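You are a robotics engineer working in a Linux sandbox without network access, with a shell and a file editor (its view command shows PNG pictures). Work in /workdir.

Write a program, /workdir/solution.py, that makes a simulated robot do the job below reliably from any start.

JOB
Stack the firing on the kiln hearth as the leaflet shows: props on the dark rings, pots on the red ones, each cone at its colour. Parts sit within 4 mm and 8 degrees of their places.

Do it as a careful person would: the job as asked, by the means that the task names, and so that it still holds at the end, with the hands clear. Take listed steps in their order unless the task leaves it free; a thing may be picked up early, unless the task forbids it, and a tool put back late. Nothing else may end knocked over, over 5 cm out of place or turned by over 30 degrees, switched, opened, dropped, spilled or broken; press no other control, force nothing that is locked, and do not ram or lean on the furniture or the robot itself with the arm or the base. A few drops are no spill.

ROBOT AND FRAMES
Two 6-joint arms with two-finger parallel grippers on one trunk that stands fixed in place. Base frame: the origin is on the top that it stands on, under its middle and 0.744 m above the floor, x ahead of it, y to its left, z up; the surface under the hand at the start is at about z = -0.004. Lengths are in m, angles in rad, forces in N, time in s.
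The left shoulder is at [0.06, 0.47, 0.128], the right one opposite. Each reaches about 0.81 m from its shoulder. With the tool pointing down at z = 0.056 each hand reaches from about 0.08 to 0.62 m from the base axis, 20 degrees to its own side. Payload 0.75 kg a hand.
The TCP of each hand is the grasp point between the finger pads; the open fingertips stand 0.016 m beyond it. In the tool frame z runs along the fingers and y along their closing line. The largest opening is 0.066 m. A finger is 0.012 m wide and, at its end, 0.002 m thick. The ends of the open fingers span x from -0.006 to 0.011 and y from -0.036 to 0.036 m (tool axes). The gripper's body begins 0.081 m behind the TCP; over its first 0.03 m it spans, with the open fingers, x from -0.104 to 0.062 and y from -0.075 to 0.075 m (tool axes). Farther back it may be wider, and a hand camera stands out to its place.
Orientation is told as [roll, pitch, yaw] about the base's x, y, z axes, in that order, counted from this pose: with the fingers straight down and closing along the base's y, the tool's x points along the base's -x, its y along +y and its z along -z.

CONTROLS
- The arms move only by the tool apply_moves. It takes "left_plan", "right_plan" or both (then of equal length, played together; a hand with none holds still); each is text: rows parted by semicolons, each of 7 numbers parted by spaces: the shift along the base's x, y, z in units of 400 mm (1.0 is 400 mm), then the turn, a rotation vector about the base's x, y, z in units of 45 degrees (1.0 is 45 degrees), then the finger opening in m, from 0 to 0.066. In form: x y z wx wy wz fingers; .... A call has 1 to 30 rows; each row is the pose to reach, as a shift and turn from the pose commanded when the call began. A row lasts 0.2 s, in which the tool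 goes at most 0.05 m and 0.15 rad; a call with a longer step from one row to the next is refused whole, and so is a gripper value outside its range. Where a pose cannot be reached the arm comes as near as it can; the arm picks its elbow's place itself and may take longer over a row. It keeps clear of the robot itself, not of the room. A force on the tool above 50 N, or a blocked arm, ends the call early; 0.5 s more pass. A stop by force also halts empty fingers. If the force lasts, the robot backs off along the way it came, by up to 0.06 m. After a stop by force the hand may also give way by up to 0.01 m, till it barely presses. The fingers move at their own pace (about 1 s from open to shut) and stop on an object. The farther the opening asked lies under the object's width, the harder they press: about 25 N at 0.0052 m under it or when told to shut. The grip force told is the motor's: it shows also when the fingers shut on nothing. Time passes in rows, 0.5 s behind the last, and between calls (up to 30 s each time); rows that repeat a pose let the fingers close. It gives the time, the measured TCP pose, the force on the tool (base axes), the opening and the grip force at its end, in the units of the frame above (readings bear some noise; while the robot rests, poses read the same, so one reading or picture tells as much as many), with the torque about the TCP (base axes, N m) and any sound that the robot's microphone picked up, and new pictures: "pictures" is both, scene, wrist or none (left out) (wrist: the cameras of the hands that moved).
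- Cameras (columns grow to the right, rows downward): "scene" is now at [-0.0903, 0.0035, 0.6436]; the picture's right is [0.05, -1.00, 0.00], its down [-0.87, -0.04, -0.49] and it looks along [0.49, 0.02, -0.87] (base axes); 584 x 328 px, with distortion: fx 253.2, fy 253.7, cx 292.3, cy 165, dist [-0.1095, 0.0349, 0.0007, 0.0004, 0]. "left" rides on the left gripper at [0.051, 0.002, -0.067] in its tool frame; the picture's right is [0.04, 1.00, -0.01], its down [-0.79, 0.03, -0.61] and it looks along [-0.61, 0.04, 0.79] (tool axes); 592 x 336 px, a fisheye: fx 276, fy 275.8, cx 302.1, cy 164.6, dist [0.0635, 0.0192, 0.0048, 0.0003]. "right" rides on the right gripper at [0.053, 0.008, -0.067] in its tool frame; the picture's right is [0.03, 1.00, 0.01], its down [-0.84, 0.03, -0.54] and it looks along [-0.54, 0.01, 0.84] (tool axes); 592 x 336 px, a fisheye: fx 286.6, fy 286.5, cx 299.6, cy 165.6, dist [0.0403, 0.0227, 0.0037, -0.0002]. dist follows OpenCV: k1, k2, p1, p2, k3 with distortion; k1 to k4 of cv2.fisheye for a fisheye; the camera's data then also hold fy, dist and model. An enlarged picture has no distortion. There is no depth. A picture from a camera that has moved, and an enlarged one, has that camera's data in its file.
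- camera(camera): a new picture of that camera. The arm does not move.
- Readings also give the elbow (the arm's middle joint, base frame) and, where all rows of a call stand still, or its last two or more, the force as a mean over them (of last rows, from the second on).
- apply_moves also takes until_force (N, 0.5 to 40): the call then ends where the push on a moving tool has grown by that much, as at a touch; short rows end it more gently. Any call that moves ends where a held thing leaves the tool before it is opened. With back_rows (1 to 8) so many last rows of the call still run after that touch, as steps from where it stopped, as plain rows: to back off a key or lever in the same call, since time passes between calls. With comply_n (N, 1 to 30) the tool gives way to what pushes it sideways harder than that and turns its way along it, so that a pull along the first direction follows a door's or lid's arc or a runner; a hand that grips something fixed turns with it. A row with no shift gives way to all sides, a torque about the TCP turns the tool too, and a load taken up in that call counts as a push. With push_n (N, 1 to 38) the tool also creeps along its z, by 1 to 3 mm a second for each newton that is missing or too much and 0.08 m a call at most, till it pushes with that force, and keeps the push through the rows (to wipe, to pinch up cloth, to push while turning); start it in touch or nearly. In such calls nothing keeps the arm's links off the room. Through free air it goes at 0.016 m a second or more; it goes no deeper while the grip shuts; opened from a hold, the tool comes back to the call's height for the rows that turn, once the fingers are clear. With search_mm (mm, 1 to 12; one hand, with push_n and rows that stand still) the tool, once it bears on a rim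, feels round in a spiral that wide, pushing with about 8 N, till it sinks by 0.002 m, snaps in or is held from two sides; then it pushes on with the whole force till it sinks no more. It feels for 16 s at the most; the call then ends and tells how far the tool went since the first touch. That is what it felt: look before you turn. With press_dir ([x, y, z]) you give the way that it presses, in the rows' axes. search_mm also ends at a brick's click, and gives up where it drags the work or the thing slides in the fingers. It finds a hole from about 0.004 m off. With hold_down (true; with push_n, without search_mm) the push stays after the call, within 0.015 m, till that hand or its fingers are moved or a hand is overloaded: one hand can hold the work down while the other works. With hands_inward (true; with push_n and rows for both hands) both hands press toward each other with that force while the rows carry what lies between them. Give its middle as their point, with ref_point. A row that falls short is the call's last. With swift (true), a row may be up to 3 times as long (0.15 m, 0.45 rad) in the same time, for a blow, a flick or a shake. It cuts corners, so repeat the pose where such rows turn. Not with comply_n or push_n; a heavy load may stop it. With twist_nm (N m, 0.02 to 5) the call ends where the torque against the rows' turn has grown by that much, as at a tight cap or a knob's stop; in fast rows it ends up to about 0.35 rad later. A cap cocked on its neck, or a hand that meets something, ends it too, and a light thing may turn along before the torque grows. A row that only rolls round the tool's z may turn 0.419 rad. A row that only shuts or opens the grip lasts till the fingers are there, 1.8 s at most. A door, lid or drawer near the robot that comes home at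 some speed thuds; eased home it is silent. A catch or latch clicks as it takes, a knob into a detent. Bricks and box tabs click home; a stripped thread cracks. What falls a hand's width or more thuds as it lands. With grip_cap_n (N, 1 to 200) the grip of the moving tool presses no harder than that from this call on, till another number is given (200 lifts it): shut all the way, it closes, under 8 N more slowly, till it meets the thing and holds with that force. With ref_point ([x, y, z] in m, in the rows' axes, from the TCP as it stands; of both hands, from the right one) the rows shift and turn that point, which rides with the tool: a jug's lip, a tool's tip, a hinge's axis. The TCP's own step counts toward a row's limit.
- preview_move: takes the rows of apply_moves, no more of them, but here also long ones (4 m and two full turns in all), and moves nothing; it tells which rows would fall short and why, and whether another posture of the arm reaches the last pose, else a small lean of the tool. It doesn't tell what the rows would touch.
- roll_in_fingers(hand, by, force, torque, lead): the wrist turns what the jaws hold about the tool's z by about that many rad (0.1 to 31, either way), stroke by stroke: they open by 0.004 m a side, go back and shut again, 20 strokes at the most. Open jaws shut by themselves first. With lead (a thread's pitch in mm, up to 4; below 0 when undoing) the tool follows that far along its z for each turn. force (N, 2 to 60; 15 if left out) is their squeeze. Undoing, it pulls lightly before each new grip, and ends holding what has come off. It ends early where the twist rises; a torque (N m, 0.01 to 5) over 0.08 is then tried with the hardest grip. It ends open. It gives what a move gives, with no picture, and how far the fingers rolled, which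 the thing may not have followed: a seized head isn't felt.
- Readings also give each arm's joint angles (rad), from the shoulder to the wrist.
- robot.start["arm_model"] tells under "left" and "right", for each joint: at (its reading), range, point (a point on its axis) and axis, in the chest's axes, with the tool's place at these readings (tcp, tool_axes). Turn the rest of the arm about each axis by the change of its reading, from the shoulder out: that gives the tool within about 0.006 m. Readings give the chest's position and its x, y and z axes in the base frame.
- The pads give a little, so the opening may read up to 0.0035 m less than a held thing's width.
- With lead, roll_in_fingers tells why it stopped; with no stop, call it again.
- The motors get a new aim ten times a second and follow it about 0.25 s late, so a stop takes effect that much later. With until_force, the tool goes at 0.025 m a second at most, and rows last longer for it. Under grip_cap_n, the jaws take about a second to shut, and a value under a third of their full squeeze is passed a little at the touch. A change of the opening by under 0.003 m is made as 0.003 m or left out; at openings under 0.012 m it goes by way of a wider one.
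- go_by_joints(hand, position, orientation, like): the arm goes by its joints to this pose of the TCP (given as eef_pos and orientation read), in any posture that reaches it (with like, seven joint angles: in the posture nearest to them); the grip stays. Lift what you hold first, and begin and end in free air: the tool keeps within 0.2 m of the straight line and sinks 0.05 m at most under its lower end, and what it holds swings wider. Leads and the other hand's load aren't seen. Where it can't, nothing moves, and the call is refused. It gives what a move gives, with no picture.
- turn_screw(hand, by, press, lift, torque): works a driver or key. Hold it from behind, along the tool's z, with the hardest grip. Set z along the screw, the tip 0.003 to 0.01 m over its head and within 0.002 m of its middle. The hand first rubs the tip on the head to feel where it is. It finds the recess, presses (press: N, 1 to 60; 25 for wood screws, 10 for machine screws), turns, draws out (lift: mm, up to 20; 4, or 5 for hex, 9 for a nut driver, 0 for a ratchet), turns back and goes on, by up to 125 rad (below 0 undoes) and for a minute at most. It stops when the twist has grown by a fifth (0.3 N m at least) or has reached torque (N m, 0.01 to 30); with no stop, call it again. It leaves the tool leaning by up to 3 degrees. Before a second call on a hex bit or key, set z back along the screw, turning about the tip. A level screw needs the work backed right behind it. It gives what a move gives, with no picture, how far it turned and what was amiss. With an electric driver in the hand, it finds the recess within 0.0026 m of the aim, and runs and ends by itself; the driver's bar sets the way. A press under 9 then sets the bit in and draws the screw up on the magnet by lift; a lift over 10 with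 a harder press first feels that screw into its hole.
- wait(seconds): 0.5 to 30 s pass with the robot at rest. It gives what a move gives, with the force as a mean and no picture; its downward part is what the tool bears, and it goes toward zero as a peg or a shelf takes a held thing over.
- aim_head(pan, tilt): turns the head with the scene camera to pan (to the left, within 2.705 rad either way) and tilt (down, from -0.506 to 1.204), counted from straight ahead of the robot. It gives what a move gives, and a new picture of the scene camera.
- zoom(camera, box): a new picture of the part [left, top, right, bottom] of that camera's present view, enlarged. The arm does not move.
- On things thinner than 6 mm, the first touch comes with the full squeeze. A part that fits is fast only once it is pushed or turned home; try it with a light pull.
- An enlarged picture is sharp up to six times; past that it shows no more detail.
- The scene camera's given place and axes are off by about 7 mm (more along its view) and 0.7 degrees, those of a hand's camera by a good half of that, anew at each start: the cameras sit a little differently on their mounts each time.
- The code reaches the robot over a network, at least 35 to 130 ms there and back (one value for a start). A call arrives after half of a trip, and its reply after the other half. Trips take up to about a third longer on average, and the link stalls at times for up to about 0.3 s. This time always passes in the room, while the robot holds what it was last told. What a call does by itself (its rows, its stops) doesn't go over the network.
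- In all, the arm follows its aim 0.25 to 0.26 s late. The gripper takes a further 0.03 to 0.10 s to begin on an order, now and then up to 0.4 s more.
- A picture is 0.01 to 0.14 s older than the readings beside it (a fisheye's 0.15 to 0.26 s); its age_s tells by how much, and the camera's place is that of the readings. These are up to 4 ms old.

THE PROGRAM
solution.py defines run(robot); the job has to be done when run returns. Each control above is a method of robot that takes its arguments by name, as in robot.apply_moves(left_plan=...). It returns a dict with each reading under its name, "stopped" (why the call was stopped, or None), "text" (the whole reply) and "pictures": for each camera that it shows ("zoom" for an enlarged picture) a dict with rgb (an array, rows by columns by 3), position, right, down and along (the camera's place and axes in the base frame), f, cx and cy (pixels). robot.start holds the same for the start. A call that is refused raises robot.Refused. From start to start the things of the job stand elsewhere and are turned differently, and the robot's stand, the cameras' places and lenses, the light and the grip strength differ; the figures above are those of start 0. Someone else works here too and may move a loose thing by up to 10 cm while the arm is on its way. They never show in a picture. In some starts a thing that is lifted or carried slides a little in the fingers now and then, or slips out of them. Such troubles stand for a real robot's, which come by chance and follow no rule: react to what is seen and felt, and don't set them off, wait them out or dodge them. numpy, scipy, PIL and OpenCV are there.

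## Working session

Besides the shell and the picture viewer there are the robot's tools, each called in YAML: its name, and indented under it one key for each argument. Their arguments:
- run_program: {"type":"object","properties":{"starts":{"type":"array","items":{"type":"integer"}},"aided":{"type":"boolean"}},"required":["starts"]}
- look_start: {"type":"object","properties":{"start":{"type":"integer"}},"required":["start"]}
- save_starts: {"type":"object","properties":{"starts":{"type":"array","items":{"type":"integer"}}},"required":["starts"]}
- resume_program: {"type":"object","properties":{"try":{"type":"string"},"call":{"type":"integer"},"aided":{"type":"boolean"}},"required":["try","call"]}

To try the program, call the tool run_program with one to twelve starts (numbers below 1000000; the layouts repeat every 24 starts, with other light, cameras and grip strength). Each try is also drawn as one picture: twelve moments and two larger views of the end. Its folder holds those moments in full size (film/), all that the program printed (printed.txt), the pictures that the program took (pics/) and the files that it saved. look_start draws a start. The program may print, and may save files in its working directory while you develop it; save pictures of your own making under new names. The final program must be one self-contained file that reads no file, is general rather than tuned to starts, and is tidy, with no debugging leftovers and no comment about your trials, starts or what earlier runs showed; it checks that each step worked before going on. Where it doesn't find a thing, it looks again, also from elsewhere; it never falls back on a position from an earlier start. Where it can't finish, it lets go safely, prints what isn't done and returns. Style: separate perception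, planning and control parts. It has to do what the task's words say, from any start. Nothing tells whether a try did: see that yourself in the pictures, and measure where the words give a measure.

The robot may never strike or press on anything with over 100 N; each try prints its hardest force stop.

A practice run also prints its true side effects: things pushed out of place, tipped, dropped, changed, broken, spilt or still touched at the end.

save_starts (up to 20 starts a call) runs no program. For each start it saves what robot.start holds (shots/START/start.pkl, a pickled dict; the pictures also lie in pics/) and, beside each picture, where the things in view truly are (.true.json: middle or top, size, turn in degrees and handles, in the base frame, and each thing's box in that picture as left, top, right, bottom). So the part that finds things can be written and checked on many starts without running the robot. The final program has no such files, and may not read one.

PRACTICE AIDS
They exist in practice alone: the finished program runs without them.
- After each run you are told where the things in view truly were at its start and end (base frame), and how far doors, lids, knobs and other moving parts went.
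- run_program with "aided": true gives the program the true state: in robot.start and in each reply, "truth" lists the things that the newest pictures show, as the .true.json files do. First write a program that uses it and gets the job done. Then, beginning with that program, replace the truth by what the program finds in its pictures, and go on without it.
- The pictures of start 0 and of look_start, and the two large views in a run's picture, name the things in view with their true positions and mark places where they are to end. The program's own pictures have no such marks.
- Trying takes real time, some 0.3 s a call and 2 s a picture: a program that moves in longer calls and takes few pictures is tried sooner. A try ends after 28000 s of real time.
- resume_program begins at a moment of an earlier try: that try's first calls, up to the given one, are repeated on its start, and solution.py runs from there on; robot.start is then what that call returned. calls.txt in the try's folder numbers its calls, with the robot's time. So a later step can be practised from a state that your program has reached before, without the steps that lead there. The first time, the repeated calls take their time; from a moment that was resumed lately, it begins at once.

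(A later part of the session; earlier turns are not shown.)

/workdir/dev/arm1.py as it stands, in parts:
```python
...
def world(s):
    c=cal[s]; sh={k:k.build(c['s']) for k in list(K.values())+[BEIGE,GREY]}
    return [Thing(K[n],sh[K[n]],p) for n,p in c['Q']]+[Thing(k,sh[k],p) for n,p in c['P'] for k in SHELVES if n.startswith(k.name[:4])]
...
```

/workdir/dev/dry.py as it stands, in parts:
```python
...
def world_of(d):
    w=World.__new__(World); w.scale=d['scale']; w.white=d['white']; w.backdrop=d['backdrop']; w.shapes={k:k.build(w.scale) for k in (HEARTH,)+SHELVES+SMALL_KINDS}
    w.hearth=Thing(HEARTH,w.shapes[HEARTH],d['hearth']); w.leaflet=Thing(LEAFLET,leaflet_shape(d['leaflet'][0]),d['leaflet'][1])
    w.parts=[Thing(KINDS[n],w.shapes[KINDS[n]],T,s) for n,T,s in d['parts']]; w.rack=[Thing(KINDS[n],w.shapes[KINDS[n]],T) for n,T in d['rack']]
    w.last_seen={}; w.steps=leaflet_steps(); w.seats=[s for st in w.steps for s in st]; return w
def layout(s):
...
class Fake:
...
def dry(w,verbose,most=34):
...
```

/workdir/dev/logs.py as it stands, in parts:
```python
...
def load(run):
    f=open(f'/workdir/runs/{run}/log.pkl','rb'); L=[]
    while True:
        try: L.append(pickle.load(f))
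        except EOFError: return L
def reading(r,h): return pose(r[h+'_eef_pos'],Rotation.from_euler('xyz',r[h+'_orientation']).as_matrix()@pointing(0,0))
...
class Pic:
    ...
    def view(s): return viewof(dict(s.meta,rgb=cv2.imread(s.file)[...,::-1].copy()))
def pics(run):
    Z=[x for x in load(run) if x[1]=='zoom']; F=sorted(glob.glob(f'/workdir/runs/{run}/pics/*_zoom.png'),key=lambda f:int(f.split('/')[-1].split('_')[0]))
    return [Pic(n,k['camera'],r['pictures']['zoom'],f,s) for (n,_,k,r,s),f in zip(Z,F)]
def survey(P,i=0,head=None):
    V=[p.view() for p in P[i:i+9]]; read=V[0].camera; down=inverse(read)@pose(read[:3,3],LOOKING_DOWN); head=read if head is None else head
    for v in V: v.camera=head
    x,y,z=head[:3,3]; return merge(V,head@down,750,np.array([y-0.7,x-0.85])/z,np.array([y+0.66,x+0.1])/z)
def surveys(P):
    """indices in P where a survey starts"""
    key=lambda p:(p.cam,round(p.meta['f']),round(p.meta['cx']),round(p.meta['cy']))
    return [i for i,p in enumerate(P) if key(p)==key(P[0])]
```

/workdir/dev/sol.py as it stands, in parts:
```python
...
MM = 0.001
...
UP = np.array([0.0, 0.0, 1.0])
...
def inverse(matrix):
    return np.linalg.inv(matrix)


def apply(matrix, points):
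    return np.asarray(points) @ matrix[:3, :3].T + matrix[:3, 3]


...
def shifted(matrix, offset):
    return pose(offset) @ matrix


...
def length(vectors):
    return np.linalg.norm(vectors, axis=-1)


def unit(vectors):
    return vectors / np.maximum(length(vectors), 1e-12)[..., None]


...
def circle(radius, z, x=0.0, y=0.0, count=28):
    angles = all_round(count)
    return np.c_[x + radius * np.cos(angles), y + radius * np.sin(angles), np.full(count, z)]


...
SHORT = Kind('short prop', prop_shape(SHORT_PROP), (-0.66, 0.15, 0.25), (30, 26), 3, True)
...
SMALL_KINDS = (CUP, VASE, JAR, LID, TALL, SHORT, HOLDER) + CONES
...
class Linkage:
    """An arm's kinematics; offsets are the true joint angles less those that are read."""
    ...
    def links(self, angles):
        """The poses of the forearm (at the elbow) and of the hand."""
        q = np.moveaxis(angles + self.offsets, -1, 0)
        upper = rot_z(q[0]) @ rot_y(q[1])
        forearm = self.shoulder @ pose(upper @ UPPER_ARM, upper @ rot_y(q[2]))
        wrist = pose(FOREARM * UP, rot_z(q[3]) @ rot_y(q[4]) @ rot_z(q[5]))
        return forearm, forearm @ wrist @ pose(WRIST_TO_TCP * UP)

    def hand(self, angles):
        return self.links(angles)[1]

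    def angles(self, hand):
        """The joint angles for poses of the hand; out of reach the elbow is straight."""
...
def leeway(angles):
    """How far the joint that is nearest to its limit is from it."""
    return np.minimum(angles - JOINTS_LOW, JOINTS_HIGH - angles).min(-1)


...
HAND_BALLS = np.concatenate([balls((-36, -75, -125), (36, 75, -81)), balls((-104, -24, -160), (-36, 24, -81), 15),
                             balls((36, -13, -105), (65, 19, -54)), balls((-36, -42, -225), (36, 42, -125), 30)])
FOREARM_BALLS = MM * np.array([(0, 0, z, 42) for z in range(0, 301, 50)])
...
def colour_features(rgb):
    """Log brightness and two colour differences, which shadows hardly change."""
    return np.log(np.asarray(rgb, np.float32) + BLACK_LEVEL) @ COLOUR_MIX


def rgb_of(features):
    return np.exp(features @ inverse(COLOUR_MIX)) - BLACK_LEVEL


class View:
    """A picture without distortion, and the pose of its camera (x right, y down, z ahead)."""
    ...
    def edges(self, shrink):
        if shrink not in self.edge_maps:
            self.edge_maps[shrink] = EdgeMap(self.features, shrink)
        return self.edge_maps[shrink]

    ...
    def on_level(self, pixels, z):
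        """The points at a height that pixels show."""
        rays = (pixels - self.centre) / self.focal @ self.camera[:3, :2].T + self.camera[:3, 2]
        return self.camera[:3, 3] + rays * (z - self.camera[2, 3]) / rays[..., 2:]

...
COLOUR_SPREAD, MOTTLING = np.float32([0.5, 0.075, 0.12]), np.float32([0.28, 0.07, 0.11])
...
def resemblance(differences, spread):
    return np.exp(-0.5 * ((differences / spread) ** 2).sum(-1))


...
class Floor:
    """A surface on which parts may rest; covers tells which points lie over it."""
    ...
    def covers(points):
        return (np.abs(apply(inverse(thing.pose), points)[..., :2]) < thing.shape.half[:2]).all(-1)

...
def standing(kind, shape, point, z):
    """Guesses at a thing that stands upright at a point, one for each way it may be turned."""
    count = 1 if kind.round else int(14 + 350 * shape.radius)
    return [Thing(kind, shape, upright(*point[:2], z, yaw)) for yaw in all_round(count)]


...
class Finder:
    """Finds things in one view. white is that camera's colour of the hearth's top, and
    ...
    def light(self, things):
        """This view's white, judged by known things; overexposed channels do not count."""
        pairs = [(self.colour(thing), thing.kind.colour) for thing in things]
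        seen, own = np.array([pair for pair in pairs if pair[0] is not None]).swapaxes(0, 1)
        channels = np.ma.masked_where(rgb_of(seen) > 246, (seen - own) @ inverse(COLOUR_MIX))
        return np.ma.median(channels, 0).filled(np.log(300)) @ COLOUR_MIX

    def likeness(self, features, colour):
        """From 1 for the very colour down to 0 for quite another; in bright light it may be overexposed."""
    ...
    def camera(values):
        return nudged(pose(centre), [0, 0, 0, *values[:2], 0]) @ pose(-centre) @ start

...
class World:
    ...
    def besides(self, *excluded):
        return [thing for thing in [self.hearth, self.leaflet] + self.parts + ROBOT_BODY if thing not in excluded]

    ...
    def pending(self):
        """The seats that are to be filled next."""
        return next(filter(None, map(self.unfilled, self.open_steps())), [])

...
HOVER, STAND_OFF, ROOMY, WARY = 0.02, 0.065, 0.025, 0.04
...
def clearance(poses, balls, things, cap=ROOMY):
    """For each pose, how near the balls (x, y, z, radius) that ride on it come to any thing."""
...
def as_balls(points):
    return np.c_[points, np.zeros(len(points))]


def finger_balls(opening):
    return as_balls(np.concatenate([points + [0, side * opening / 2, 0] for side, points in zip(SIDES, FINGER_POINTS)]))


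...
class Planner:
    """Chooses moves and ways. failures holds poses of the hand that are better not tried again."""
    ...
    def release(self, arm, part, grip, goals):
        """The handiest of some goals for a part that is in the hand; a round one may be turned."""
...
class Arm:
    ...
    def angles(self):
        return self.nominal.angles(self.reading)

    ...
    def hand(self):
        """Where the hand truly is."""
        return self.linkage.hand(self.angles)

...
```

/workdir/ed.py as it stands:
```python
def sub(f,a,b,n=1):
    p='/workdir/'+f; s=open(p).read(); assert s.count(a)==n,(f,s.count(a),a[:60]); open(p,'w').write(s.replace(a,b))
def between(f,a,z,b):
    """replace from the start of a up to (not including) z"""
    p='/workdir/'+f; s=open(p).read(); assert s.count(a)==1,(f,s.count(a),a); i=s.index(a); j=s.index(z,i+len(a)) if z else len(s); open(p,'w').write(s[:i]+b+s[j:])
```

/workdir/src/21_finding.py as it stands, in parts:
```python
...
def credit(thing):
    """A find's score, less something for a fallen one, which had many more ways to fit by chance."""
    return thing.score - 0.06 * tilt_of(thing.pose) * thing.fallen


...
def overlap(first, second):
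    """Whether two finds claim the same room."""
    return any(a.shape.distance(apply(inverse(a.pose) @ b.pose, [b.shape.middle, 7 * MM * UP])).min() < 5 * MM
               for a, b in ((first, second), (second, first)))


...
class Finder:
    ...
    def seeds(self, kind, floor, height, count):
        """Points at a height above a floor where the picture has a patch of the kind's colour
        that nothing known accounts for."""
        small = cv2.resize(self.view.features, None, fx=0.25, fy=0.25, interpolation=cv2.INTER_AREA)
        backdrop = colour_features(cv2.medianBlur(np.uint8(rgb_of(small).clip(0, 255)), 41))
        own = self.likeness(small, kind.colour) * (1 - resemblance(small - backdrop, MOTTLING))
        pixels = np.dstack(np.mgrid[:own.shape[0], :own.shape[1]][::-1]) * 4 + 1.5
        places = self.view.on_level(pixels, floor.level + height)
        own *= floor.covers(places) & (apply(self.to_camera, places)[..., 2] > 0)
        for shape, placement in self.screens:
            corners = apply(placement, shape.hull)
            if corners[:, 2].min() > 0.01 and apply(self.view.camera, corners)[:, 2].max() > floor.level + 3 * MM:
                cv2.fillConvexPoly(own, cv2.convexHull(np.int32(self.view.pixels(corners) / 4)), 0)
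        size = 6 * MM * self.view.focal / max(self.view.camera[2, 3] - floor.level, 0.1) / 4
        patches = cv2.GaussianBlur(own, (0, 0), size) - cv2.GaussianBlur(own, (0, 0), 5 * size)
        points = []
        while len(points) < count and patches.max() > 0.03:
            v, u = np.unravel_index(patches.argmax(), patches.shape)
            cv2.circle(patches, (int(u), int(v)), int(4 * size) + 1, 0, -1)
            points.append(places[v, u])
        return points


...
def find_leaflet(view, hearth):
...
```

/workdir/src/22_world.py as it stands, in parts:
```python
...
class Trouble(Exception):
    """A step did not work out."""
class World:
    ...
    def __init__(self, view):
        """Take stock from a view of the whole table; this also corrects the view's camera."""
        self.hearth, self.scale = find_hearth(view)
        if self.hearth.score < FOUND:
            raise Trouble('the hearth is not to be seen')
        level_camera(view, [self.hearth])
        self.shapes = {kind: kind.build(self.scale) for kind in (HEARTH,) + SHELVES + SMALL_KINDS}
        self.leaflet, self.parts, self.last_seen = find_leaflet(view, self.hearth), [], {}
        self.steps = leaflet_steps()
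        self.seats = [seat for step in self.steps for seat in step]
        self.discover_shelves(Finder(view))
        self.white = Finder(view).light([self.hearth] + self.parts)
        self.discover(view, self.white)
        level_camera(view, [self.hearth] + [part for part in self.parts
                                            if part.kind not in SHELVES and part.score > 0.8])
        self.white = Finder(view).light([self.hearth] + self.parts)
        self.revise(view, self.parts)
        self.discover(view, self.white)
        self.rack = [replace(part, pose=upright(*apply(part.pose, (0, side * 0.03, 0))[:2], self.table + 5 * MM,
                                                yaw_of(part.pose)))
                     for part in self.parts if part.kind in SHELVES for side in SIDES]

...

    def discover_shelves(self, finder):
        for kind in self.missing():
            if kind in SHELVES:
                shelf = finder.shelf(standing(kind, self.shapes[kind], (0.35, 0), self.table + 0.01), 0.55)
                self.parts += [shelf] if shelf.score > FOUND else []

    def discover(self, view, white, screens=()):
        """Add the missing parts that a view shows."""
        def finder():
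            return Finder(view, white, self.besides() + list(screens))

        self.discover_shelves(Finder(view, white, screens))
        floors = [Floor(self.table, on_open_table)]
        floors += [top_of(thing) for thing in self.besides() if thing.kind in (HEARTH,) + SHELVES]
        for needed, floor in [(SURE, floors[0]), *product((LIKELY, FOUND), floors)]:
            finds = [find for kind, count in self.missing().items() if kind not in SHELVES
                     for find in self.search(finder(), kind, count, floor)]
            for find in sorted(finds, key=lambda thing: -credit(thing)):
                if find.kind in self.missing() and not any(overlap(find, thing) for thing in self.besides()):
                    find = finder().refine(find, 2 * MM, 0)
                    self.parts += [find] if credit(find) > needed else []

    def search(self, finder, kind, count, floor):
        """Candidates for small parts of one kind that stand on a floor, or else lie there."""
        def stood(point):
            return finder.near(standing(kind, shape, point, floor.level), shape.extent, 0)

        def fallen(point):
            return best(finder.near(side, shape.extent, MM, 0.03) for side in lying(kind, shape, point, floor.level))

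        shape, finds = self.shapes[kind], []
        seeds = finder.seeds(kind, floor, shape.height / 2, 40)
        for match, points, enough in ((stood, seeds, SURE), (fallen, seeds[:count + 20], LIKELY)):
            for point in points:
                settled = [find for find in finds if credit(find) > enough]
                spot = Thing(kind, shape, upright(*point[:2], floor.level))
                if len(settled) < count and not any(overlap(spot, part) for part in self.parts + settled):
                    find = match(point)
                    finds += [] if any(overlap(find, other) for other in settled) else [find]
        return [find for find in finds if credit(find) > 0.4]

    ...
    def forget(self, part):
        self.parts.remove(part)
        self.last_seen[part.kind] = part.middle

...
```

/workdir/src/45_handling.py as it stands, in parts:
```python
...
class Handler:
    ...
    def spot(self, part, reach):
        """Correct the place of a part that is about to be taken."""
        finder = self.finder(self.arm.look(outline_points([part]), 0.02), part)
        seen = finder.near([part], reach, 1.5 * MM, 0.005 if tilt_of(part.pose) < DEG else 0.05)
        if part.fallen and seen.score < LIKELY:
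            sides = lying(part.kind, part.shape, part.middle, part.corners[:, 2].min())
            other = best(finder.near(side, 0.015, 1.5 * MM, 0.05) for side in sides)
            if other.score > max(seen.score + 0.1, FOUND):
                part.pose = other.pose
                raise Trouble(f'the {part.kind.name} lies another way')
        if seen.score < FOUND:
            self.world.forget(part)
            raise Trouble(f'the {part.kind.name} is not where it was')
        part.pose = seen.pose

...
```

View /tmp/s.png

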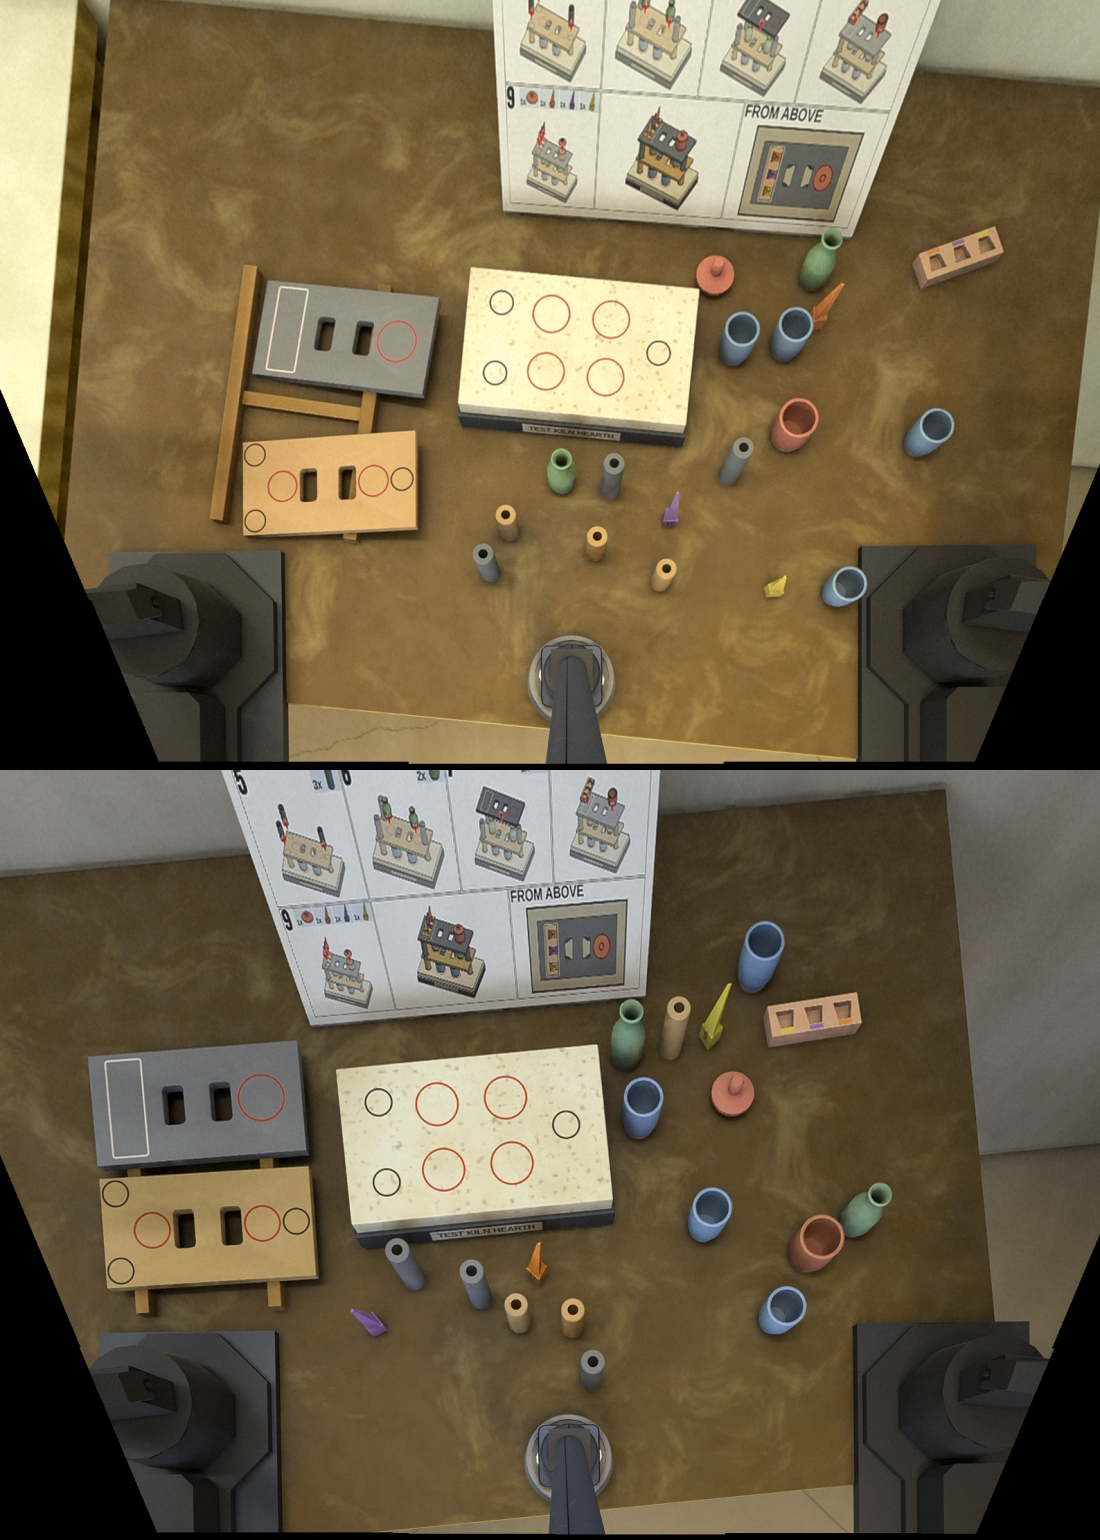

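```bash
cd /workdir/dev && cat > t31.py <<'E'
"""cache the first surveys and snapshots"""
from logs import *
runs={r.split('_start')[1]:os.path.basename(r) for r in sorted(glob.glob('/workdir/runs/0*_start*')) if os.path.exists(r+'/notes.txt') and int(os.path.basename(r)[:3])>=17 and 'calibrated' in open(r+'/notes.txt').read()}
out={}
for s,run in runs.items():
    P=pics(run); i=next(i for i,p in enumerate(P) if p.cam!='scene'); sn=P[i].snap; sn['backdrop']=0
    v=survey(P,0,sn['head']); out[run]=(sn,(v.rgb,v.focal,v.centre,v.camera))
pickle.dump(out,open('/tmp/surveys.pkl','wb')); print(list(out))
sn=out['032_start171'][0]
for n,T,s in sn['parts']: print(n,T[:3,3],s)
E
python3 t31.py
cat > t32.py <<'E'
from logs import *
D=pickle.load(open('/tmp/surveys.pkl','rb'))
def seeds(self, kind, floor, height, count, mode):
        small = cv2.resize(self.view.features, None, fx=0.25, fy=0.25, interpolation=cv2.INTER_AREA)
        backdrop = colour_features(cv2.medianBlur(np.uint8(rgb_of(small).clip(0, 255)), 41))
        sharp = cv2.resize(self.view.edges(1.0).maps.max(0), small.shape[1::-1], interpolation=cv2.INTER_AREA)/np.float32(255)
        unl=(1 - resemblance(small - backdrop, MOTTLING)); like=self.likeness(small, kind.colour)
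        own = [like*unl, like*np.maximum(unl,sharp), like*sharp, like*(unl+2*sharp**2)/2, like*sharp*(0.5+unl), like*(0.3*unl+1.5*sharp**2)][mode].astype(np.float32)
        pixels = np.dstack(np.mgrid[:own.shape[0], :own.shape[1]][::-1]) * 4 + 1.5
        places = self.view.on_level(pixels, floor.level + height)
        own *= floor.covers(places) & (apply(self.to_camera, places)[..., 2] > 0)
        for shape, placement in self.screens:
            corners = apply(placement, shape.hull)
            if corners[:, 2].min() > 0.01 and apply(self.view.camera, corners)[:, 2].max() > floor.level + 3 * MM:
                cv2.fillConvexPoly(own, cv2.convexHull(np.int32(self.view.pixels(corners) / 4)), 0)
        size = 6 * MM * self.view.focal / max(self.view.camera[2, 3] - floor.level, 0.1) / 4
        patches = cv2.GaussianBlur(own, (0, 0), size) - cv2.GaussianBlur(own, (0, 0), 5 * size)
        points = []; vals=[]
        while len(points) < count and patches.max() > 0.03:
            v, u = np.unravel_index(patches.argmax(), patches.shape); vals.append(patches.max())
            cv2.circle(patches, (int(u), int(v)), int(4 * size) + 1, 0, -1)
            points.append(places[v, u])
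        return points,vals
R={m:[] for m in range(6)}
for run,(sn,va) in D.items():
    w=world_of(sn); v=View(*va)
    if run.endswith('171'):
        w.parts=[p for p in w.parts if p.kind is not SHORT]
        for px in ((507,528),(597,549),(662,579)):
            q=v.on_level(np.array(px)*1588/1100,w.table+0.025); w.parts.append(Finder(v).near(standing(SHORT,w.shapes[SHORT],q,w.table),0.02,0))
    white=Finder(v).light([w.hearth]+w.parts)
    f=Finder(v,white,[t for t in w.besides() if t.kind not in SMALL_KINDS])
    for m in R:
      for k in SMALL_KINDS:
        S,vals=seeds(f,k,Floor(w.table,on_open_table),w.shapes[k].height/2,40,m); S=np.array(S).reshape(-1,3)
        for p in w.parts:
            if p.kind is k:
                near=np.flatnonzero(length(S-p.middle)<0.8*p.shape.extent); r=near[0] if len(near) else 99
                R[m].append((r,round(float(vals[r]),2) if r<99 else 0,k.name,run[9:],len(S)))
for m in R:
    L=sorted(R[m],reverse=True); print(m,'mean %.2f'%np.mean([x[0] for x in L]),'n %.1f'%np.mean([x[4] for x in L]),[(int(x[0]),)+x[1:4] for x in L[:8]],'minval',sorted(x[1:4] for x in L)[:3])
E
time python3 t32.py
```

```text
['017_start0', '017_start1', '019_start11', '018_start2', '018_start3', '018_start4', '018_start5', '018_start9', '019_start6', '019_start8', '021_start26', '021_start29', '021_start30', '021_start31', '021_start32', '021_start34', '021_start35', '023_start48', '023_start49', '023_start51', '023_start52', '023_start57', '025_start72', '025_start75', '025_start77', '032_start107', '032_start121', '032_start127', '032_start150', '032_start171', '032_start80']
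beige shelf [0.246 0.288 0.01 ] 0.984375
grey shelf [0.423 0.268 0.009] 0.9806451797485352
cup [ 0.118 -0.331  0.   ] 0.9834254384040833
tall prop [ 0.145  0.094 -0.   ] 0.9776119589805603
tall prop [ 0.263 -0.199 -0.   ] 0.9701492786407471
tall prop [ 0.246 -0.054 -0.   ] 0.9701492786407471
cup [ 0.301 -0.431  0.   ] 0.9621621370315552
cup [ 0.413 -0.205  0.   ] 0.9505494236946106
jar [ 0.312 -0.272 -0.   ] 0.9462365508079529
cup [ 0.418 -0.267  0.   ] 0.9459459185600281
cone holder [ 0.522 -0.475  0.   ] 0.9197080135345459
yellow cone [ 0.122 -0.253  0.   ] 0.9155629873275757
vase [ 0.501 -0.3    0.   ] 0.9027777910232544
short prop [ 0.171 -0.036 -0.   ] 0.9145299196243286
short prop [ 0.196  0.07  -0.   ] 0.8898305296897888
orange cone [ 0.448 -0.305  0.   ] 0.8794642686843872
purple cone [ 0.21  -0.126  0.   ] 0.8760366439819336
vase [0.256 0.006 0.   ] 0.8787878751754761
lid [ 0.501 -0.18   0.   ] 0.7983633875846863
short prop [0.432 0.369 0.039] 0.7746978998184204
0 mean 2.15 n 34.6 [(99, 0, 'short prop', '34'), (99, 0, 'short prop', '171'), (99, 0, 'short prop', '171'), (30, 0.35, 'short prop', '34'), (23, 0.31, 'short prop', '0'), (22, 0.36, 'short prop', '35'), (18, 0.37, 'short prop', '171'), (18, 0.3, 'short prop', '31')] minval [(0, 'short prop', '171'), (0, 'short prop', '171'), (0, 'short prop', '34')]
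1 mean 2.20 n 35.1 [(99, 0, 'short prop', '34'), (99, 0, 'short prop', '171'), (99, 0, 'short prop', '171'), (35, 0.33, 'short prop', '34'), (22, 0.31, 'short prop', '0'), (20, 0.34, 'short prop', '171'), (19, 0.37, 'short prop', '35'), (17, 0.38, 'short prop', '35')] minval [(0, 'short prop', '171'), (0, 'short prop', '171'), (0, 'short prop', '34')]
2 mean 2.93 n 30.9 [(99, 0, 'tall prop', '72'), (99, 0, 'tall prop', '5'), (99, 0, 'tall prop', '48'), (99, 0, 'tall prop', '31'), (99, 0, 'tall prop', '0'), (36, 0.14, 'tall prop', '9'), (32, 0.12, 'tall prop', '127'), (29, 0.15, 'tall prop', '52')] minval [(0, 'tall prop', '0'), (0, 'tall prop', '31'), (0, 'tall prop', '48')]
3 mean 1.45 n 33.6 [(27, 0.17, 'tall prop', '31'), (15, 0.21, 'tall prop', '9'), (11, 0.27, 'tall prop', '57'), (10, 0.23, 'tall prop', '26'), (9, 0.4, 'cup', '2'), (8, 0.42, 'cup', '150'), (8, 0.41, 'cup', '34'), (8, 0.27, 'short prop', '171')] minval [(0.17, 'tall prop', '31'), (0.21, 'tall prop', '9'), (0.23, 'tall prop', '26')]
4 mean 1.77 n 32.5 [(27, 0.16, 'tall prop', '31'), (27, 0.14, 'tall prop', '48'), (25, 0.2, 'tall prop', '5'), (20, 0.17, 'tall prop', '9'), (20, 0.15, 'tall prop', '0'), (17, 0.18, 'tall prop', '127'), (15, 0.19, 'tall prop', '57'), (13, 0.21, 'tall prop', '127')] minval [(0.14, 'tall prop', '48'), (0.15, 'tall prop', '0'), (0.16, 'tall prop', '31')]
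5 mean 1.96 n 33.5 [(34, 0.2, 'tall prop', '5'), (34, 0.16, 'tall prop', '31'), (23, 0.18, 'tall prop', '9'), (23, 0.18, 'tall prop', '72'), (23, 0.17, 'tall prop', '48'), (20, 0.21, 'tall prop', '127'), (17, 0.21, 'tall prop', '57'), (17, 0.19, 'tall prop', '0')] minval [(0.16, 'tall prop', '31'), (0.17, 'tall prop', '48'), (0.18, 'tall prop', '72')]
real	1m35.762s
user	1m35.069s
sys	0m2.580s
```

```bash
cd /workdir/dev && python3 - <<'E'
s=open('t32.py').read()
s=s.replace("own = [like*unl, like*np.maximum(unl,sharp), like*sharp, like*(unl+2*sharp**2)/2, like*sharp*(0.5+unl), like*(0.3*unl+1.5*sharp**2)][mode]",
"""mg=cv2.morphologyEx(small[...,0],cv2.MORPH_GRADIENT,np.ones((3,3))).clip(0,1)
        own = [like*(unl+sharp**2), like*(unl+1.4*sharp**2), like*(unl+mg), like*(unl+2*mg), like*(unl+2*mg**2), like*(unl+3*mg**2)][mode]""")
open('t32.py','w').write(s)
E
time python3 t32.py
```

```text
0 mean 1.49 n 36.2 [(30, 0.37, 'short prop', '171'), (25, 0.42, 'short prop', '34'), (22, 0.29, 'tall prop', '31'), (19, 0.42, 'short prop', '171'), (12, 0.52, 'tall prop', '127'), (12, 0.39, 'tall prop', '9'), (9, 0.43, 'short prop', '80'), (9, 0.41, 'tall prop', '26')] minval [(0.29, 'tall prop', '31'), (0.37, 'short prop', '171'), (0.39, 'tall prop', '9')]
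1 mean 1.43 n 36.8 [(25, 0.32, 'tall prop', '31'), (18, 0.44, 'short prop', '171'), (13, 0.41, 'tall prop', '9'), (11, 0.51, 'tall prop', '57'), (10, 0.54, 'tall prop', '127'), (10, 0.47, 'short prop', '34'), (9, 0.5, 'short prop', '171'), (9, 0.43, 'tall prop', '26')] minval [(0.32, 'tall prop', '31'), (0.41, 'tall prop', '9'), (0.43, 'tall prop', '26')]
2 mean 1.40 n 36.8 [(28, 0.3, 'tall prop', '31'), (14, 0.48, 'short prop', '171'), (13, 0.4, 'tall prop', '9'), (10, 0.48, 'lid', '80'), (9, 0.74, 'cup', '1'), (9, 0.52, 'tall prop', '57'), (8, 0.59, 'cone holder', '6'), (8, 0.56, 'tall prop', '2')] minval [(0.3, 'tall prop', '31'), (0.4, 'tall prop', '9'), (0.43, 'tall prop', '26')]
3 mean 1.49 n 38.2 [(32, 0.34, 'tall prop', '31'), (17, 0.45, 'tall prop', '9'), (15, 0.6, 'tall prop', '127'), (11, 0.68, 'tall prop', '2'), (10, 0.57, 'tall prop', '57'), (9, 0.55, 'tall prop', '26'), (8, 0.64, 'short prop', '80'), (7, 0.79, 'cone holder', '6')] minval [(0.34, 'tall prop', '31'), (0.45, 'tall prop', '9'), (0.55, 'tall prop', '26')]
4 mean 1.61 n 37.4 [(34, 0.26, 'tall prop', '31'), (20, 0.35, 'tall prop', '9'), (14, 0.39, 'tall prop', '26'), (13, 0.5, 'tall prop', '2'), (11, 0.55, 'cone holder', '150'), (11, 0.52, 'short prop', '80'), (11, 0.46, 'tall prop', '57'), (10, 0.59, 'tall prop', '31')] minval [(0.26, 'tall prop', '31'), (0.35, 'tall prop', '9'), (0.39, 'tall prop', '26')]
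5 mean 2.21 n 38.2 [(99, 0, 'tall prop', '31'), (99, 0, 'lid', '80'), (34, 0.42, 'tall prop', '5'), (25, 0.37, 'tall prop', '9'), (17, 0.54, 'tall prop', '2'), (16, 0.45, 'tall prop', '57'), (15, 0.5, 'tall prop', '26'), (14, 0.66, 'short prop', '2')] minval [(0, 'lid', '80'), (0, 'tall prop', '31'), (0.37, 'tall prop', '9')]
real	1m29.903s
user	1m30.768s
sys	0m2.092s
```

```bash
cd /workdir && cat > /tmp/e10.py <<'E'
import sys; sys.path.insert(0,'/workdir')
from ed import *
sub('src/21_finding.py',"""        own = self.likeness(small, kind.colour) * (1 - resemblance(small - backdrop, MOTTLING))
""","""        relief = cv2.morphologyEx(small[..., 0], cv2.MORPH_GRADIENT, np.ones((3, 3))).clip(0, 1)
        own = self.likeness(small, kind.colour) * (1 - resemblance(small - backdrop, MOTTLING) + 1.3 * relief)
""")
sub('src/22_world.py',"""        self.leaflet, self.parts, self.last_seen = find_leaflet(view, self.hearth), [], {}
""","""        self.leaflet, self.parts = find_leaflet(view, self.hearth), []
        self.last_seen, self.refuted = {}, []
""")
sub('src/22_world.py',"""    def discover_shelves(self, finder):""","""    def faith(self, find):
        \"\"\"A find's credit, less something for each time that a hand came there and saw no such part.\"\"\"
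        return credit(find) - 0.1 * sum(other.kind is find.kind and overlap(find, other) for other in self.refuted)

    def discover_shelves(self, finder):""")
sub('src/22_world.py',"for find in sorted(finds, key=lambda thing: -credit(thing)):","for find in sorted(finds, key=self.faith, reverse=True):")
sub('src/22_world.py',"[find] if credit(find) > needed","[find] if self.faith(find) > needed")
sub('src/22_world.py',"if credit(find) > enough]","if self.faith(find) > enough]")
sub('src/45_handling.py',"""            self.world.forget(part)
            raise Trouble(f'the {part.kind.name} is not where it was')""","""            self.world.forget(part)
            self.world.refuted.append(part)
            raise Trouble(f'the {part.kind.name} is not where it was')""")
sub('dev/dry.py',"w.last_seen={};","w.last_seen={}; w.refuted=[];")
E
python3 /tmp/e10.py; python3 build.py -; grep -n -B12 -A3 'no clear way' runs/032_start127/notes.txt | cut -c1-220 | head -40; grep -n -B14 -m1 'no clear way' runs/032_start80/notes.txt | cut -c1-220; cat dev/debug.py | head -60
```

```text
350-[428 t652 c68]     glide 43mm [-0.7  1.4  1.2] at [362. 157. 190.] gap 52.5
351-[429 t656 c68]     glide 360mm [ 0.5  0.8 -1.4] at [301. 501. 279.] gap 52.5
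352-[430 t656 c69] REVIEW beige shelf  0.98 1.4/0.0; tall prop  0.94 2.3/0.0; tall prop  0.96 1.9/0.0; tall prop  0.96 1.3/0.0; vase  0.90 1.1/0.0;
353-[431 t656 c69] PUT vase 1 1.72 0.14 1.36 1.20 -0.10 -0.14 0.41 -0.50 0.00
354-[431 t656 c69] MOVE vase right seat cost 7.0 lean -30 from [ 215.9 -345.4   -5.5] yaw 0 tilt 0 to [383.8  68.4  91.7] yaw -75 tilt 0
355-[432 t660 c69]     glide 267mm [0.1 1.  0. ] at [ 252. -323.   84.] gap 52.3
356-[433 t660 c69]   near vase 0.97 [0.4 0.5 0.7] [ 0.1 -0.1  0. ]
357-[434 t662 c69]     glide 45mm [1.8 0.4 1.7] at [ 235. -335.   47.] gap 52.3
358-[435 t662 c69]   near vase 0.97 [ 0.  -0.4  0.2] [-0.1  0.1 -0. ]
359-[440 t667 c70]   steer 21.7/1.0 11.7/1.2 6.3/0.3 3.1/0.6 1.4/0.1 0.4/0.3
360-[441 t669 c70]   spread 0.0 -> 34.2 force 22 [-0.2  0.2 -0.5] [-0.1  0.   0.1]
361-[442 t670 c70]     glide 20mm [ 0.7 -0.1 -1.2] at [ 225. -340.   48.] gap 34.2
362:[442 t670 c70] TROUBLE there is no clear way for the right arm
363-[443 t673 c70]     glide 60mm [0.7 0.2 0.2] at [ 226. -340.  108.] gap 34.2
364-[444 t676 c70]     glide 205mm [-0.5 -0.  -1.4] at [ 137. -165.  167.] gap 34.2
365-[445 t678 c70]     glide 103mm [ 1.6  0.2 -0. ] at [ 146. -136.   68.] gap 34.2
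496-[632 t968 c101] FORGET cone holder [377.9  21.  167.3] yaw -89 tilt 0
497-[632 t968 c101] REVIEW grey shelf  0.67 2.0/0.0; jar  0.95 2.9/0.0; cone holder LOST 0.98 ;
498-[643 t968 c103] REVIEW grey shelf  0.66 2.0/0.0; jar  0.95 2.9/0.0;
499-[644 t968 c129] STOCK missing [] new [('cone holder', '[-70.5  42.3  11.3] yaw -179 tilt 88', 0.91)]
500-[644 t968 c129] PUT holder 1 -0.30 -1.33 0.38 -0.40 -0.50 0.07 0.00 0.00 0.00
501-[644 t968 c131] MOVE cone holder left PUSH cost 26.7 lean -118 from [-70.5  42.3  11.3] yaw -179 tilt 88 to [-110.8  -27.5   11.3] yaw -179 tilt 88
502-[645 t1001 c131]   spread 4.0 -> 3.4 force 0 [-0.1  0.3 -0. ] [-0.   0.1  0. ]
503-[647 t1010 c131]     glide 541mm [ 0.9  1.1 -1.4] at [-67. 124. 166.] gap 3.4
504-[648 t1012 c131]     glide 99mm [0.4 0.7 1.3] at [-67. 124.  69.] gap 3.4
505-[649 t1015 c131]     glide 66mm [-1.1  1.3  0.9] at [-41. 108.  12.] gap 3.4
506-[650 t1017 c131]     glide 41mm [-0.2  1.2 -0.4] at [-60.  73.  11.] gap 3.4
507-[651 t1019 c131]     glide 41mm [ 1.   0.5 -1.1] at [-79.  37.  11.] gap 3.4
508-[652 t1021 c131]     glide 20mm [-0.1 -0.9  2.9] at [-87.  41.  30.] gap 3.4
509-[653 t1023 c131]     glide 43mm [ 0.  -0.2  0.6] at [-107.   53.   67.] gap 3.4
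510:[653 t1023 c132] TROUBLE there is no clear way for the left arm
# ---- development hooks (not part of the final program) ----
import pickle as _pk, time as _tm, traceback as _tb
np.set_printoptions(precision=2, suppress=True, linewidth=220)
class _D: job = None; n = 0; t = 0; notes = None; log = None; truth = None; k = 0; replay = False; pic = 0
def note(*a):
    print('[%d t%.0f c%.0f]' % (_D.n, _D.t, _tm.process_time()), *a, file=_D.notes, flush=True)
def _strip(r):
    r = dict(r); r['pictures'] = {c: {k: v for k, v in p.items() if k != 'rgb'} for c, p in (r.get('pictures') or {}).items()}; return r
def _snap():
    j = _D.job; w = j and j.world
    if not w: return None
    return dict(scale=w.scale, white=w.white, backdrop=0, hearth=w.hearth.pose, leaflet=(w.leaflet.shape.half[0] * 2000, w.leaflet.pose),
                parts=[(p.kind.name, p.pose, p.score) for p in w.parts], rack=[(p.kind.name, p.pose) for p in w.rack], head=j.head.pose,
                arms=[dict(shoulder=a.linkage.shoulder, offsets=a.linkage.offsets, mount=a.mount, white=a.white, state=_strip(a.state)) for a in j.arms])
class _Rec:
    def __init__(s, r): s.r = r; s.start = r.start; s.Refused = r.Refused; _pk.dump((0, 'start', {}, _strip(r.start), None), _D.log)
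    def __getattr__(s, name):
        def call(**k):
            _D.n += 1; r = getattr(s.r, name)(**k); _D.t = r.get('t', _D.t)
            if r.get('truth'): _D.truth = r['truth']
            if name == 'zoom': _D.pic = _D.n
            _pk.dump((_D.n, name, k, _strip(r), _snap() if name == 'zoom' else None), _D.log); _D.log.flush()
            extra = [l for l in r['text'].split('\n') if name != 'zoom' and name != 'camera' and not l.startswith(('t:', 'left_', 'right_', 'chest', 'head')) and 'joints allow' not in l and 'stops so far' not in l and 'hardest at' not in l]
            if r.get('stopped') or extra: note('  !!', r.get('stopped'), str(extra)[:200])
            return r
        return call
def _hook(owner, name, after=None, before=None):
    glob = isinstance(owner, dict); f = owner[name] if glob else getattr(owner, name)
    def g(*a, **k):
        b = before(*a, **k) if before else None
        r = f(*a, **k)
        if after: after(r, b, *a, **k)
        return r
    if glob: owner[name] = g
    else: setattr(owner, name, g)
def _st(a, b): s = step_between(a, b); return '%s %s' % ((s[:3] * 1000).round(1), (s[3:] / DEG).round(1))
def _draw(f, things):
    v = f.view
    if v.size[0] > 700: return
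    if not hasattr(v, 'im'): v.im = v.rgb[..., ::-1].copy()
    for t in things:
        o = f.outline(t).match(2.5); m = np.abs(o.misses(f.to_camera @ t.pose))
        for p, e, w in zip(o.expected, m, o.weights): cv2.circle(v.im, tuple(np.round(p * 16).astype(int)), 10, (0, 255, 0) if e < 1.5 and w > 0.3 else (0, 0, 255), -1, cv2.LINE_AA, 4)
    cv2.putText(v.im, str(_D.pic), (5, 20), 0, 0.7, (255, 255, 0), 2); cv2.imwrite('o%04d.jpg' % _D.pic, v.im, [1, 88])
def _pp(T): return '%s yaw %.0f tilt %.0f' % ((T[:3, 3] * 1000).round(1), yaw_of(T) / DEG, tilt_of(T) / DEG)
_hook(Finder, 'near', lambda r, b, f, g, *a, **k: f.white is None and not k and f.view.size[0] < 700 and (note('  near', r.kind.name, '%.2f' % r.score, _st(g[0].pose, r.pose)), _draw(f, [r])))
_hook(Finder, 'held', lambda r, b, f, t, h: (note('  held', r.kind.name, '%.2f' % r.score, _st(t.pose, r.pose)), _draw(f, [r])))
_hook(World, 'revise', lambda r, b, w, v, parts: [_draw(Finder(v, None, w.besides(p)), [p]) for p in parts])
_hook(Finder, 'displacement', lambda r, b, f, th, pv, *a, **k: (note('  base', th[0].kind.name, '%.2f' % r[1], _st(pose(pv), r[0] @ pose(pv))), _draw(f, [replace(t, pose=r[0] @ t.pose) for t in th])))
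_hook(globals(), 'locate_camera', lambda r, b, v, *a: note('  cam %.2f' % r[1], _st(v.camera, r[0])))
_hook(globals(), 'locate_mount', lambda r, b, v, m, o: note('  mount', None if r is None else (apply(inverse(r), PINCH) - apply(inverse(m), PINCH)) * 1000))
def _cal(r, b, w, arms, S, M):
    note('calibrated scale %.4f -> %.4f' % (w.scale, r[2]), 'hearth', _pp(r[1]))
    for a, (l, m) in zip(arms, r[0]):
        e = np.array([step_between(l.hand(s.angles), r[1] @ pose(s.camera[:3, 3] * r[2] / w.scale, s.camera[:3, :3]) @ inverse(m)) for s in S[a]]) * 1000
        note(' ', a.name, len(e), 'off', l.offsets * 1000, 'base', _st(a.nominal.shoulder, l.shoulder), 'pinch', (apply(inverse(m), PINCH) - apply(inverse(a.mount), PINCH)) * 1000, 'res', length(e[:, :3]).round(1), length(e[:, 3:]).round(0))
_hook(globals(), 'calibrate', _cal)
_hook(Arm, 'glide', lambda r, b, a, goal, *x, **k: note('    glide %.0fmm' % (1000 * length(b[:3, 3] - a.linkage.hand(goal)[:3, 3])), ((a.hand - a.linkage.hand(goal))[:3, 3] * 1000).round(1), 'at', (a.hand[:3, 3] * 1000).round(), 'gap %.1f' % (a.gap * 1000)), lambda a, *x, **k: a.hand)
def _steer0(a, p, t, w, *x): _D.st = [(p, t, w)]; _shift(None, None, a, None)
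def _shift(r, b, a, o):
```

```bash
cd /workdir/dev && cat > t33.py <<'E'
from logs import *
def state(run,n):
    L=load(run); sn=[x[4] for x in L if x[0]<=n and x[4]][-1]; sn['backdrop']=0; r=[x[3] for x in L if x[0]==n][0]; w=world_of(sn)
    arms=[Fake('left',1),Fake('right',-1)]
    for a,d in zip(arms,sn['arms']): a.linkage=Linkage(d['shoulder'],d['offsets']); a.hand=a.linkage.hand(a.nominal.angles(reading(r,a.name)))
    return w,arms,Planner(w,arms)
if __name__=='__main__':
    w,arms,P=state('032_start80',653); a=arms[0]
    print(a.angles,leeway(a.angles),a.hand)
    things=w.besides(); balls_=np.concatenate([HAND_BALLS,finger_balls(0.004)])
    f,h=a.linkage.links(a.angles[None]); print(clearance(h,balls_,things),clearance(f,FOREARM_BALLS,things))
    way=unit((a.linkage.shoulder[:3,3]-a.hand[:3,3])*[1,1,0])
    for rise in (0,0.03,0.06,0.1,0.16,0.24):
        q=a.linkage.angles(np.array([shifted(a.hand,rise*UP+p*way) for p in (0,0.03,0.1,0.22)])); print(rise,leeway(q),clearance(a.linkage.hand(q),balls_,things))
    w,arms,P=state('032_start127',442); a=arms[1]
    part=min(w.parts,key=lambda p:length(p.middle-a.hand[:3,3])); print(part.kind.name); 
    grip=inverse(shifted(part.pose,0.02*UP))@a.hand
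    goal=P.release(a,part,grip,[w.goal(w.pending()[0])]); H=shifted(goal@grip,HOVER*UP); print(a.angles,a.linkage.angles(H))
    hull, skin = part.shape.hull, part.shape.skin
    ld = apply(inverse(grip), np.r_[hull[::1 + len(hull) // 40], skin[::2]])
    things=w.besides(part)
    for E in (a.hand,H):
      way=unit((a.linkage.shoulder[:3,3]-E[:3,3])*[1,1,0])
      for B in (np.concatenate([HAND_BALLS,finger_balls(0.034)]),as_balls(ld)):
        for rise in (0,0.015,0.03,0.06,0.1,0.16,0.24):
            q=a.linkage.angles(np.array([shifted(E,rise*UP+p*way) for p in (0,0.03,0.1,0.22)])); print(rise,leeway(q),clearance(a.linkage.hand(q),B,things))
E
python3 t33.py
```

```text
[-2.171  0.407  1.631  0.552  1.205  1.222] 0.0293387501897584 [[ 0.749 -0.504  0.43  -0.107]
 [-0.435 -0.864 -0.255  0.053]
 [ 0.5    0.004 -0.866  0.067]
 [ 0.     0.     0.     1.   ]]
[0.02] [0.025]
0 [ 0.029  0.013 -0.035 -0.181] [0.02  0.025 0.025 0.025]
0.03 [ 0.03   0.014 -0.034 -0.181] [0.014 0.025 0.025 0.025]
0.06 [ 0.03   0.014 -0.034 -0.18 ] [0.005 0.025 0.025 0.025]
0.1 [ 0.03   0.014 -0.033 -0.18 ] [0.005 0.02  0.025 0.025]
0.16 [ 0.031  0.015 -0.033 -0.179] [0.003 0.004 0.025 0.025]
0.24 [ 0.032  0.016 -0.032 -0.177] [-0.002  0.007  0.025  0.025]
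vase
[0.627 0.086 2.217 0.037 1.369 0.006] [0.896 0.813 0.669 0.402 1.369 2.113]
0 [ 0.633  0.524  0.286 -0.058] [ 0.025  0.025  0.004 -0.062]
0.015 [ 0.651  0.543  0.309 -0.019] [ 0.025  0.025  0.004 -0.065]
0.03 [0.664 0.565 0.335 0.021] [ 0.025  0.025  0.004 -0.065]
0.06 [0.558 0.569 0.395 0.108] [ 0.025  0.025  0.014 -0.063]
0.1 [0.418 0.423 0.39  0.132] [ 0.025  0.025  0.019 -0.027]
0.16 [ 0.214  0.213  0.168 -0.068] [0.025 0.025 0.025 0.025]
0.24 [-0.053 -0.055 -0.099 -0.296] [0.025 0.025 0.025 0.025]
0 [ 0.633  0.524  0.286 -0.058] [ 0.025  0.025 -0.01  -0.064]
0.015 [ 0.651  0.543  0.309 -0.019] [ 0.025  0.025  0.    -0.075]
0.03 [0.664 0.565 0.335 0.021] [ 0.025  0.025  0.007 -0.075]
0.06 [0.558 0.569 0.395 0.108] [ 0.025  0.025  0.007 -0.075]
0.1 [0.418 0.423 0.39  0.132] [ 0.025  0.025  0.007 -0.045]
0.16 [ 0.214  0.213  0.168 -0.068] [0.025 0.025 0.015 0.015]
0.24 [-0.053 -0.055 -0.099 -0.296] [0.025 0.025 0.025 0.025]
0 [0.169 0.47  0.79  0.692] [ 0.009 -0.009  0.025  0.025]
0.015 [0.094 0.423 0.801 0.735] [ 0.013 -0.002  0.025  0.025]
0.03 [-0.007  0.369  0.809  0.778] [0.02  0.008 0.025 0.025]
0.06 [-0.308  0.236  0.758  0.866] [0.025 0.025 0.025 0.025]
0.1 [-0.308 -0.077  0.618  0.856] [0.025 0.025 0.025 0.025]
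0.16 [-0.308 -0.308  0.319  0.674] [0.025 0.025 0.025 0.025]
0.24 [-0.308 -0.308 -0.308  0.403] [0.025 0.025 0.025 0.025]
0 [0.169 0.47  0.79  0.692] [ 0.008 -0.002  0.02   0.025]
0.015 [0.094 0.423 0.801 0.735] [ 0.008 -0.002  0.025  0.025]
0.03 [-0.007  0.369  0.809  0.778] [ 0.008 -0.001  0.025  0.025]
0.06 [-0.308  0.236  0.758  0.866] [0.018 0.019 0.025 0.025]
0.1 [-0.308 -0.077  0.618  0.856] [0.025 0.025 0.025 0.025]
0.16 [-0.308 -0.308  0.319  0.674] [0.025 0.025 0.025 0.025]
0.24 [-0.308 -0.308 -0.308  0.403] [0.025 0.025 0.025 0.025]
```

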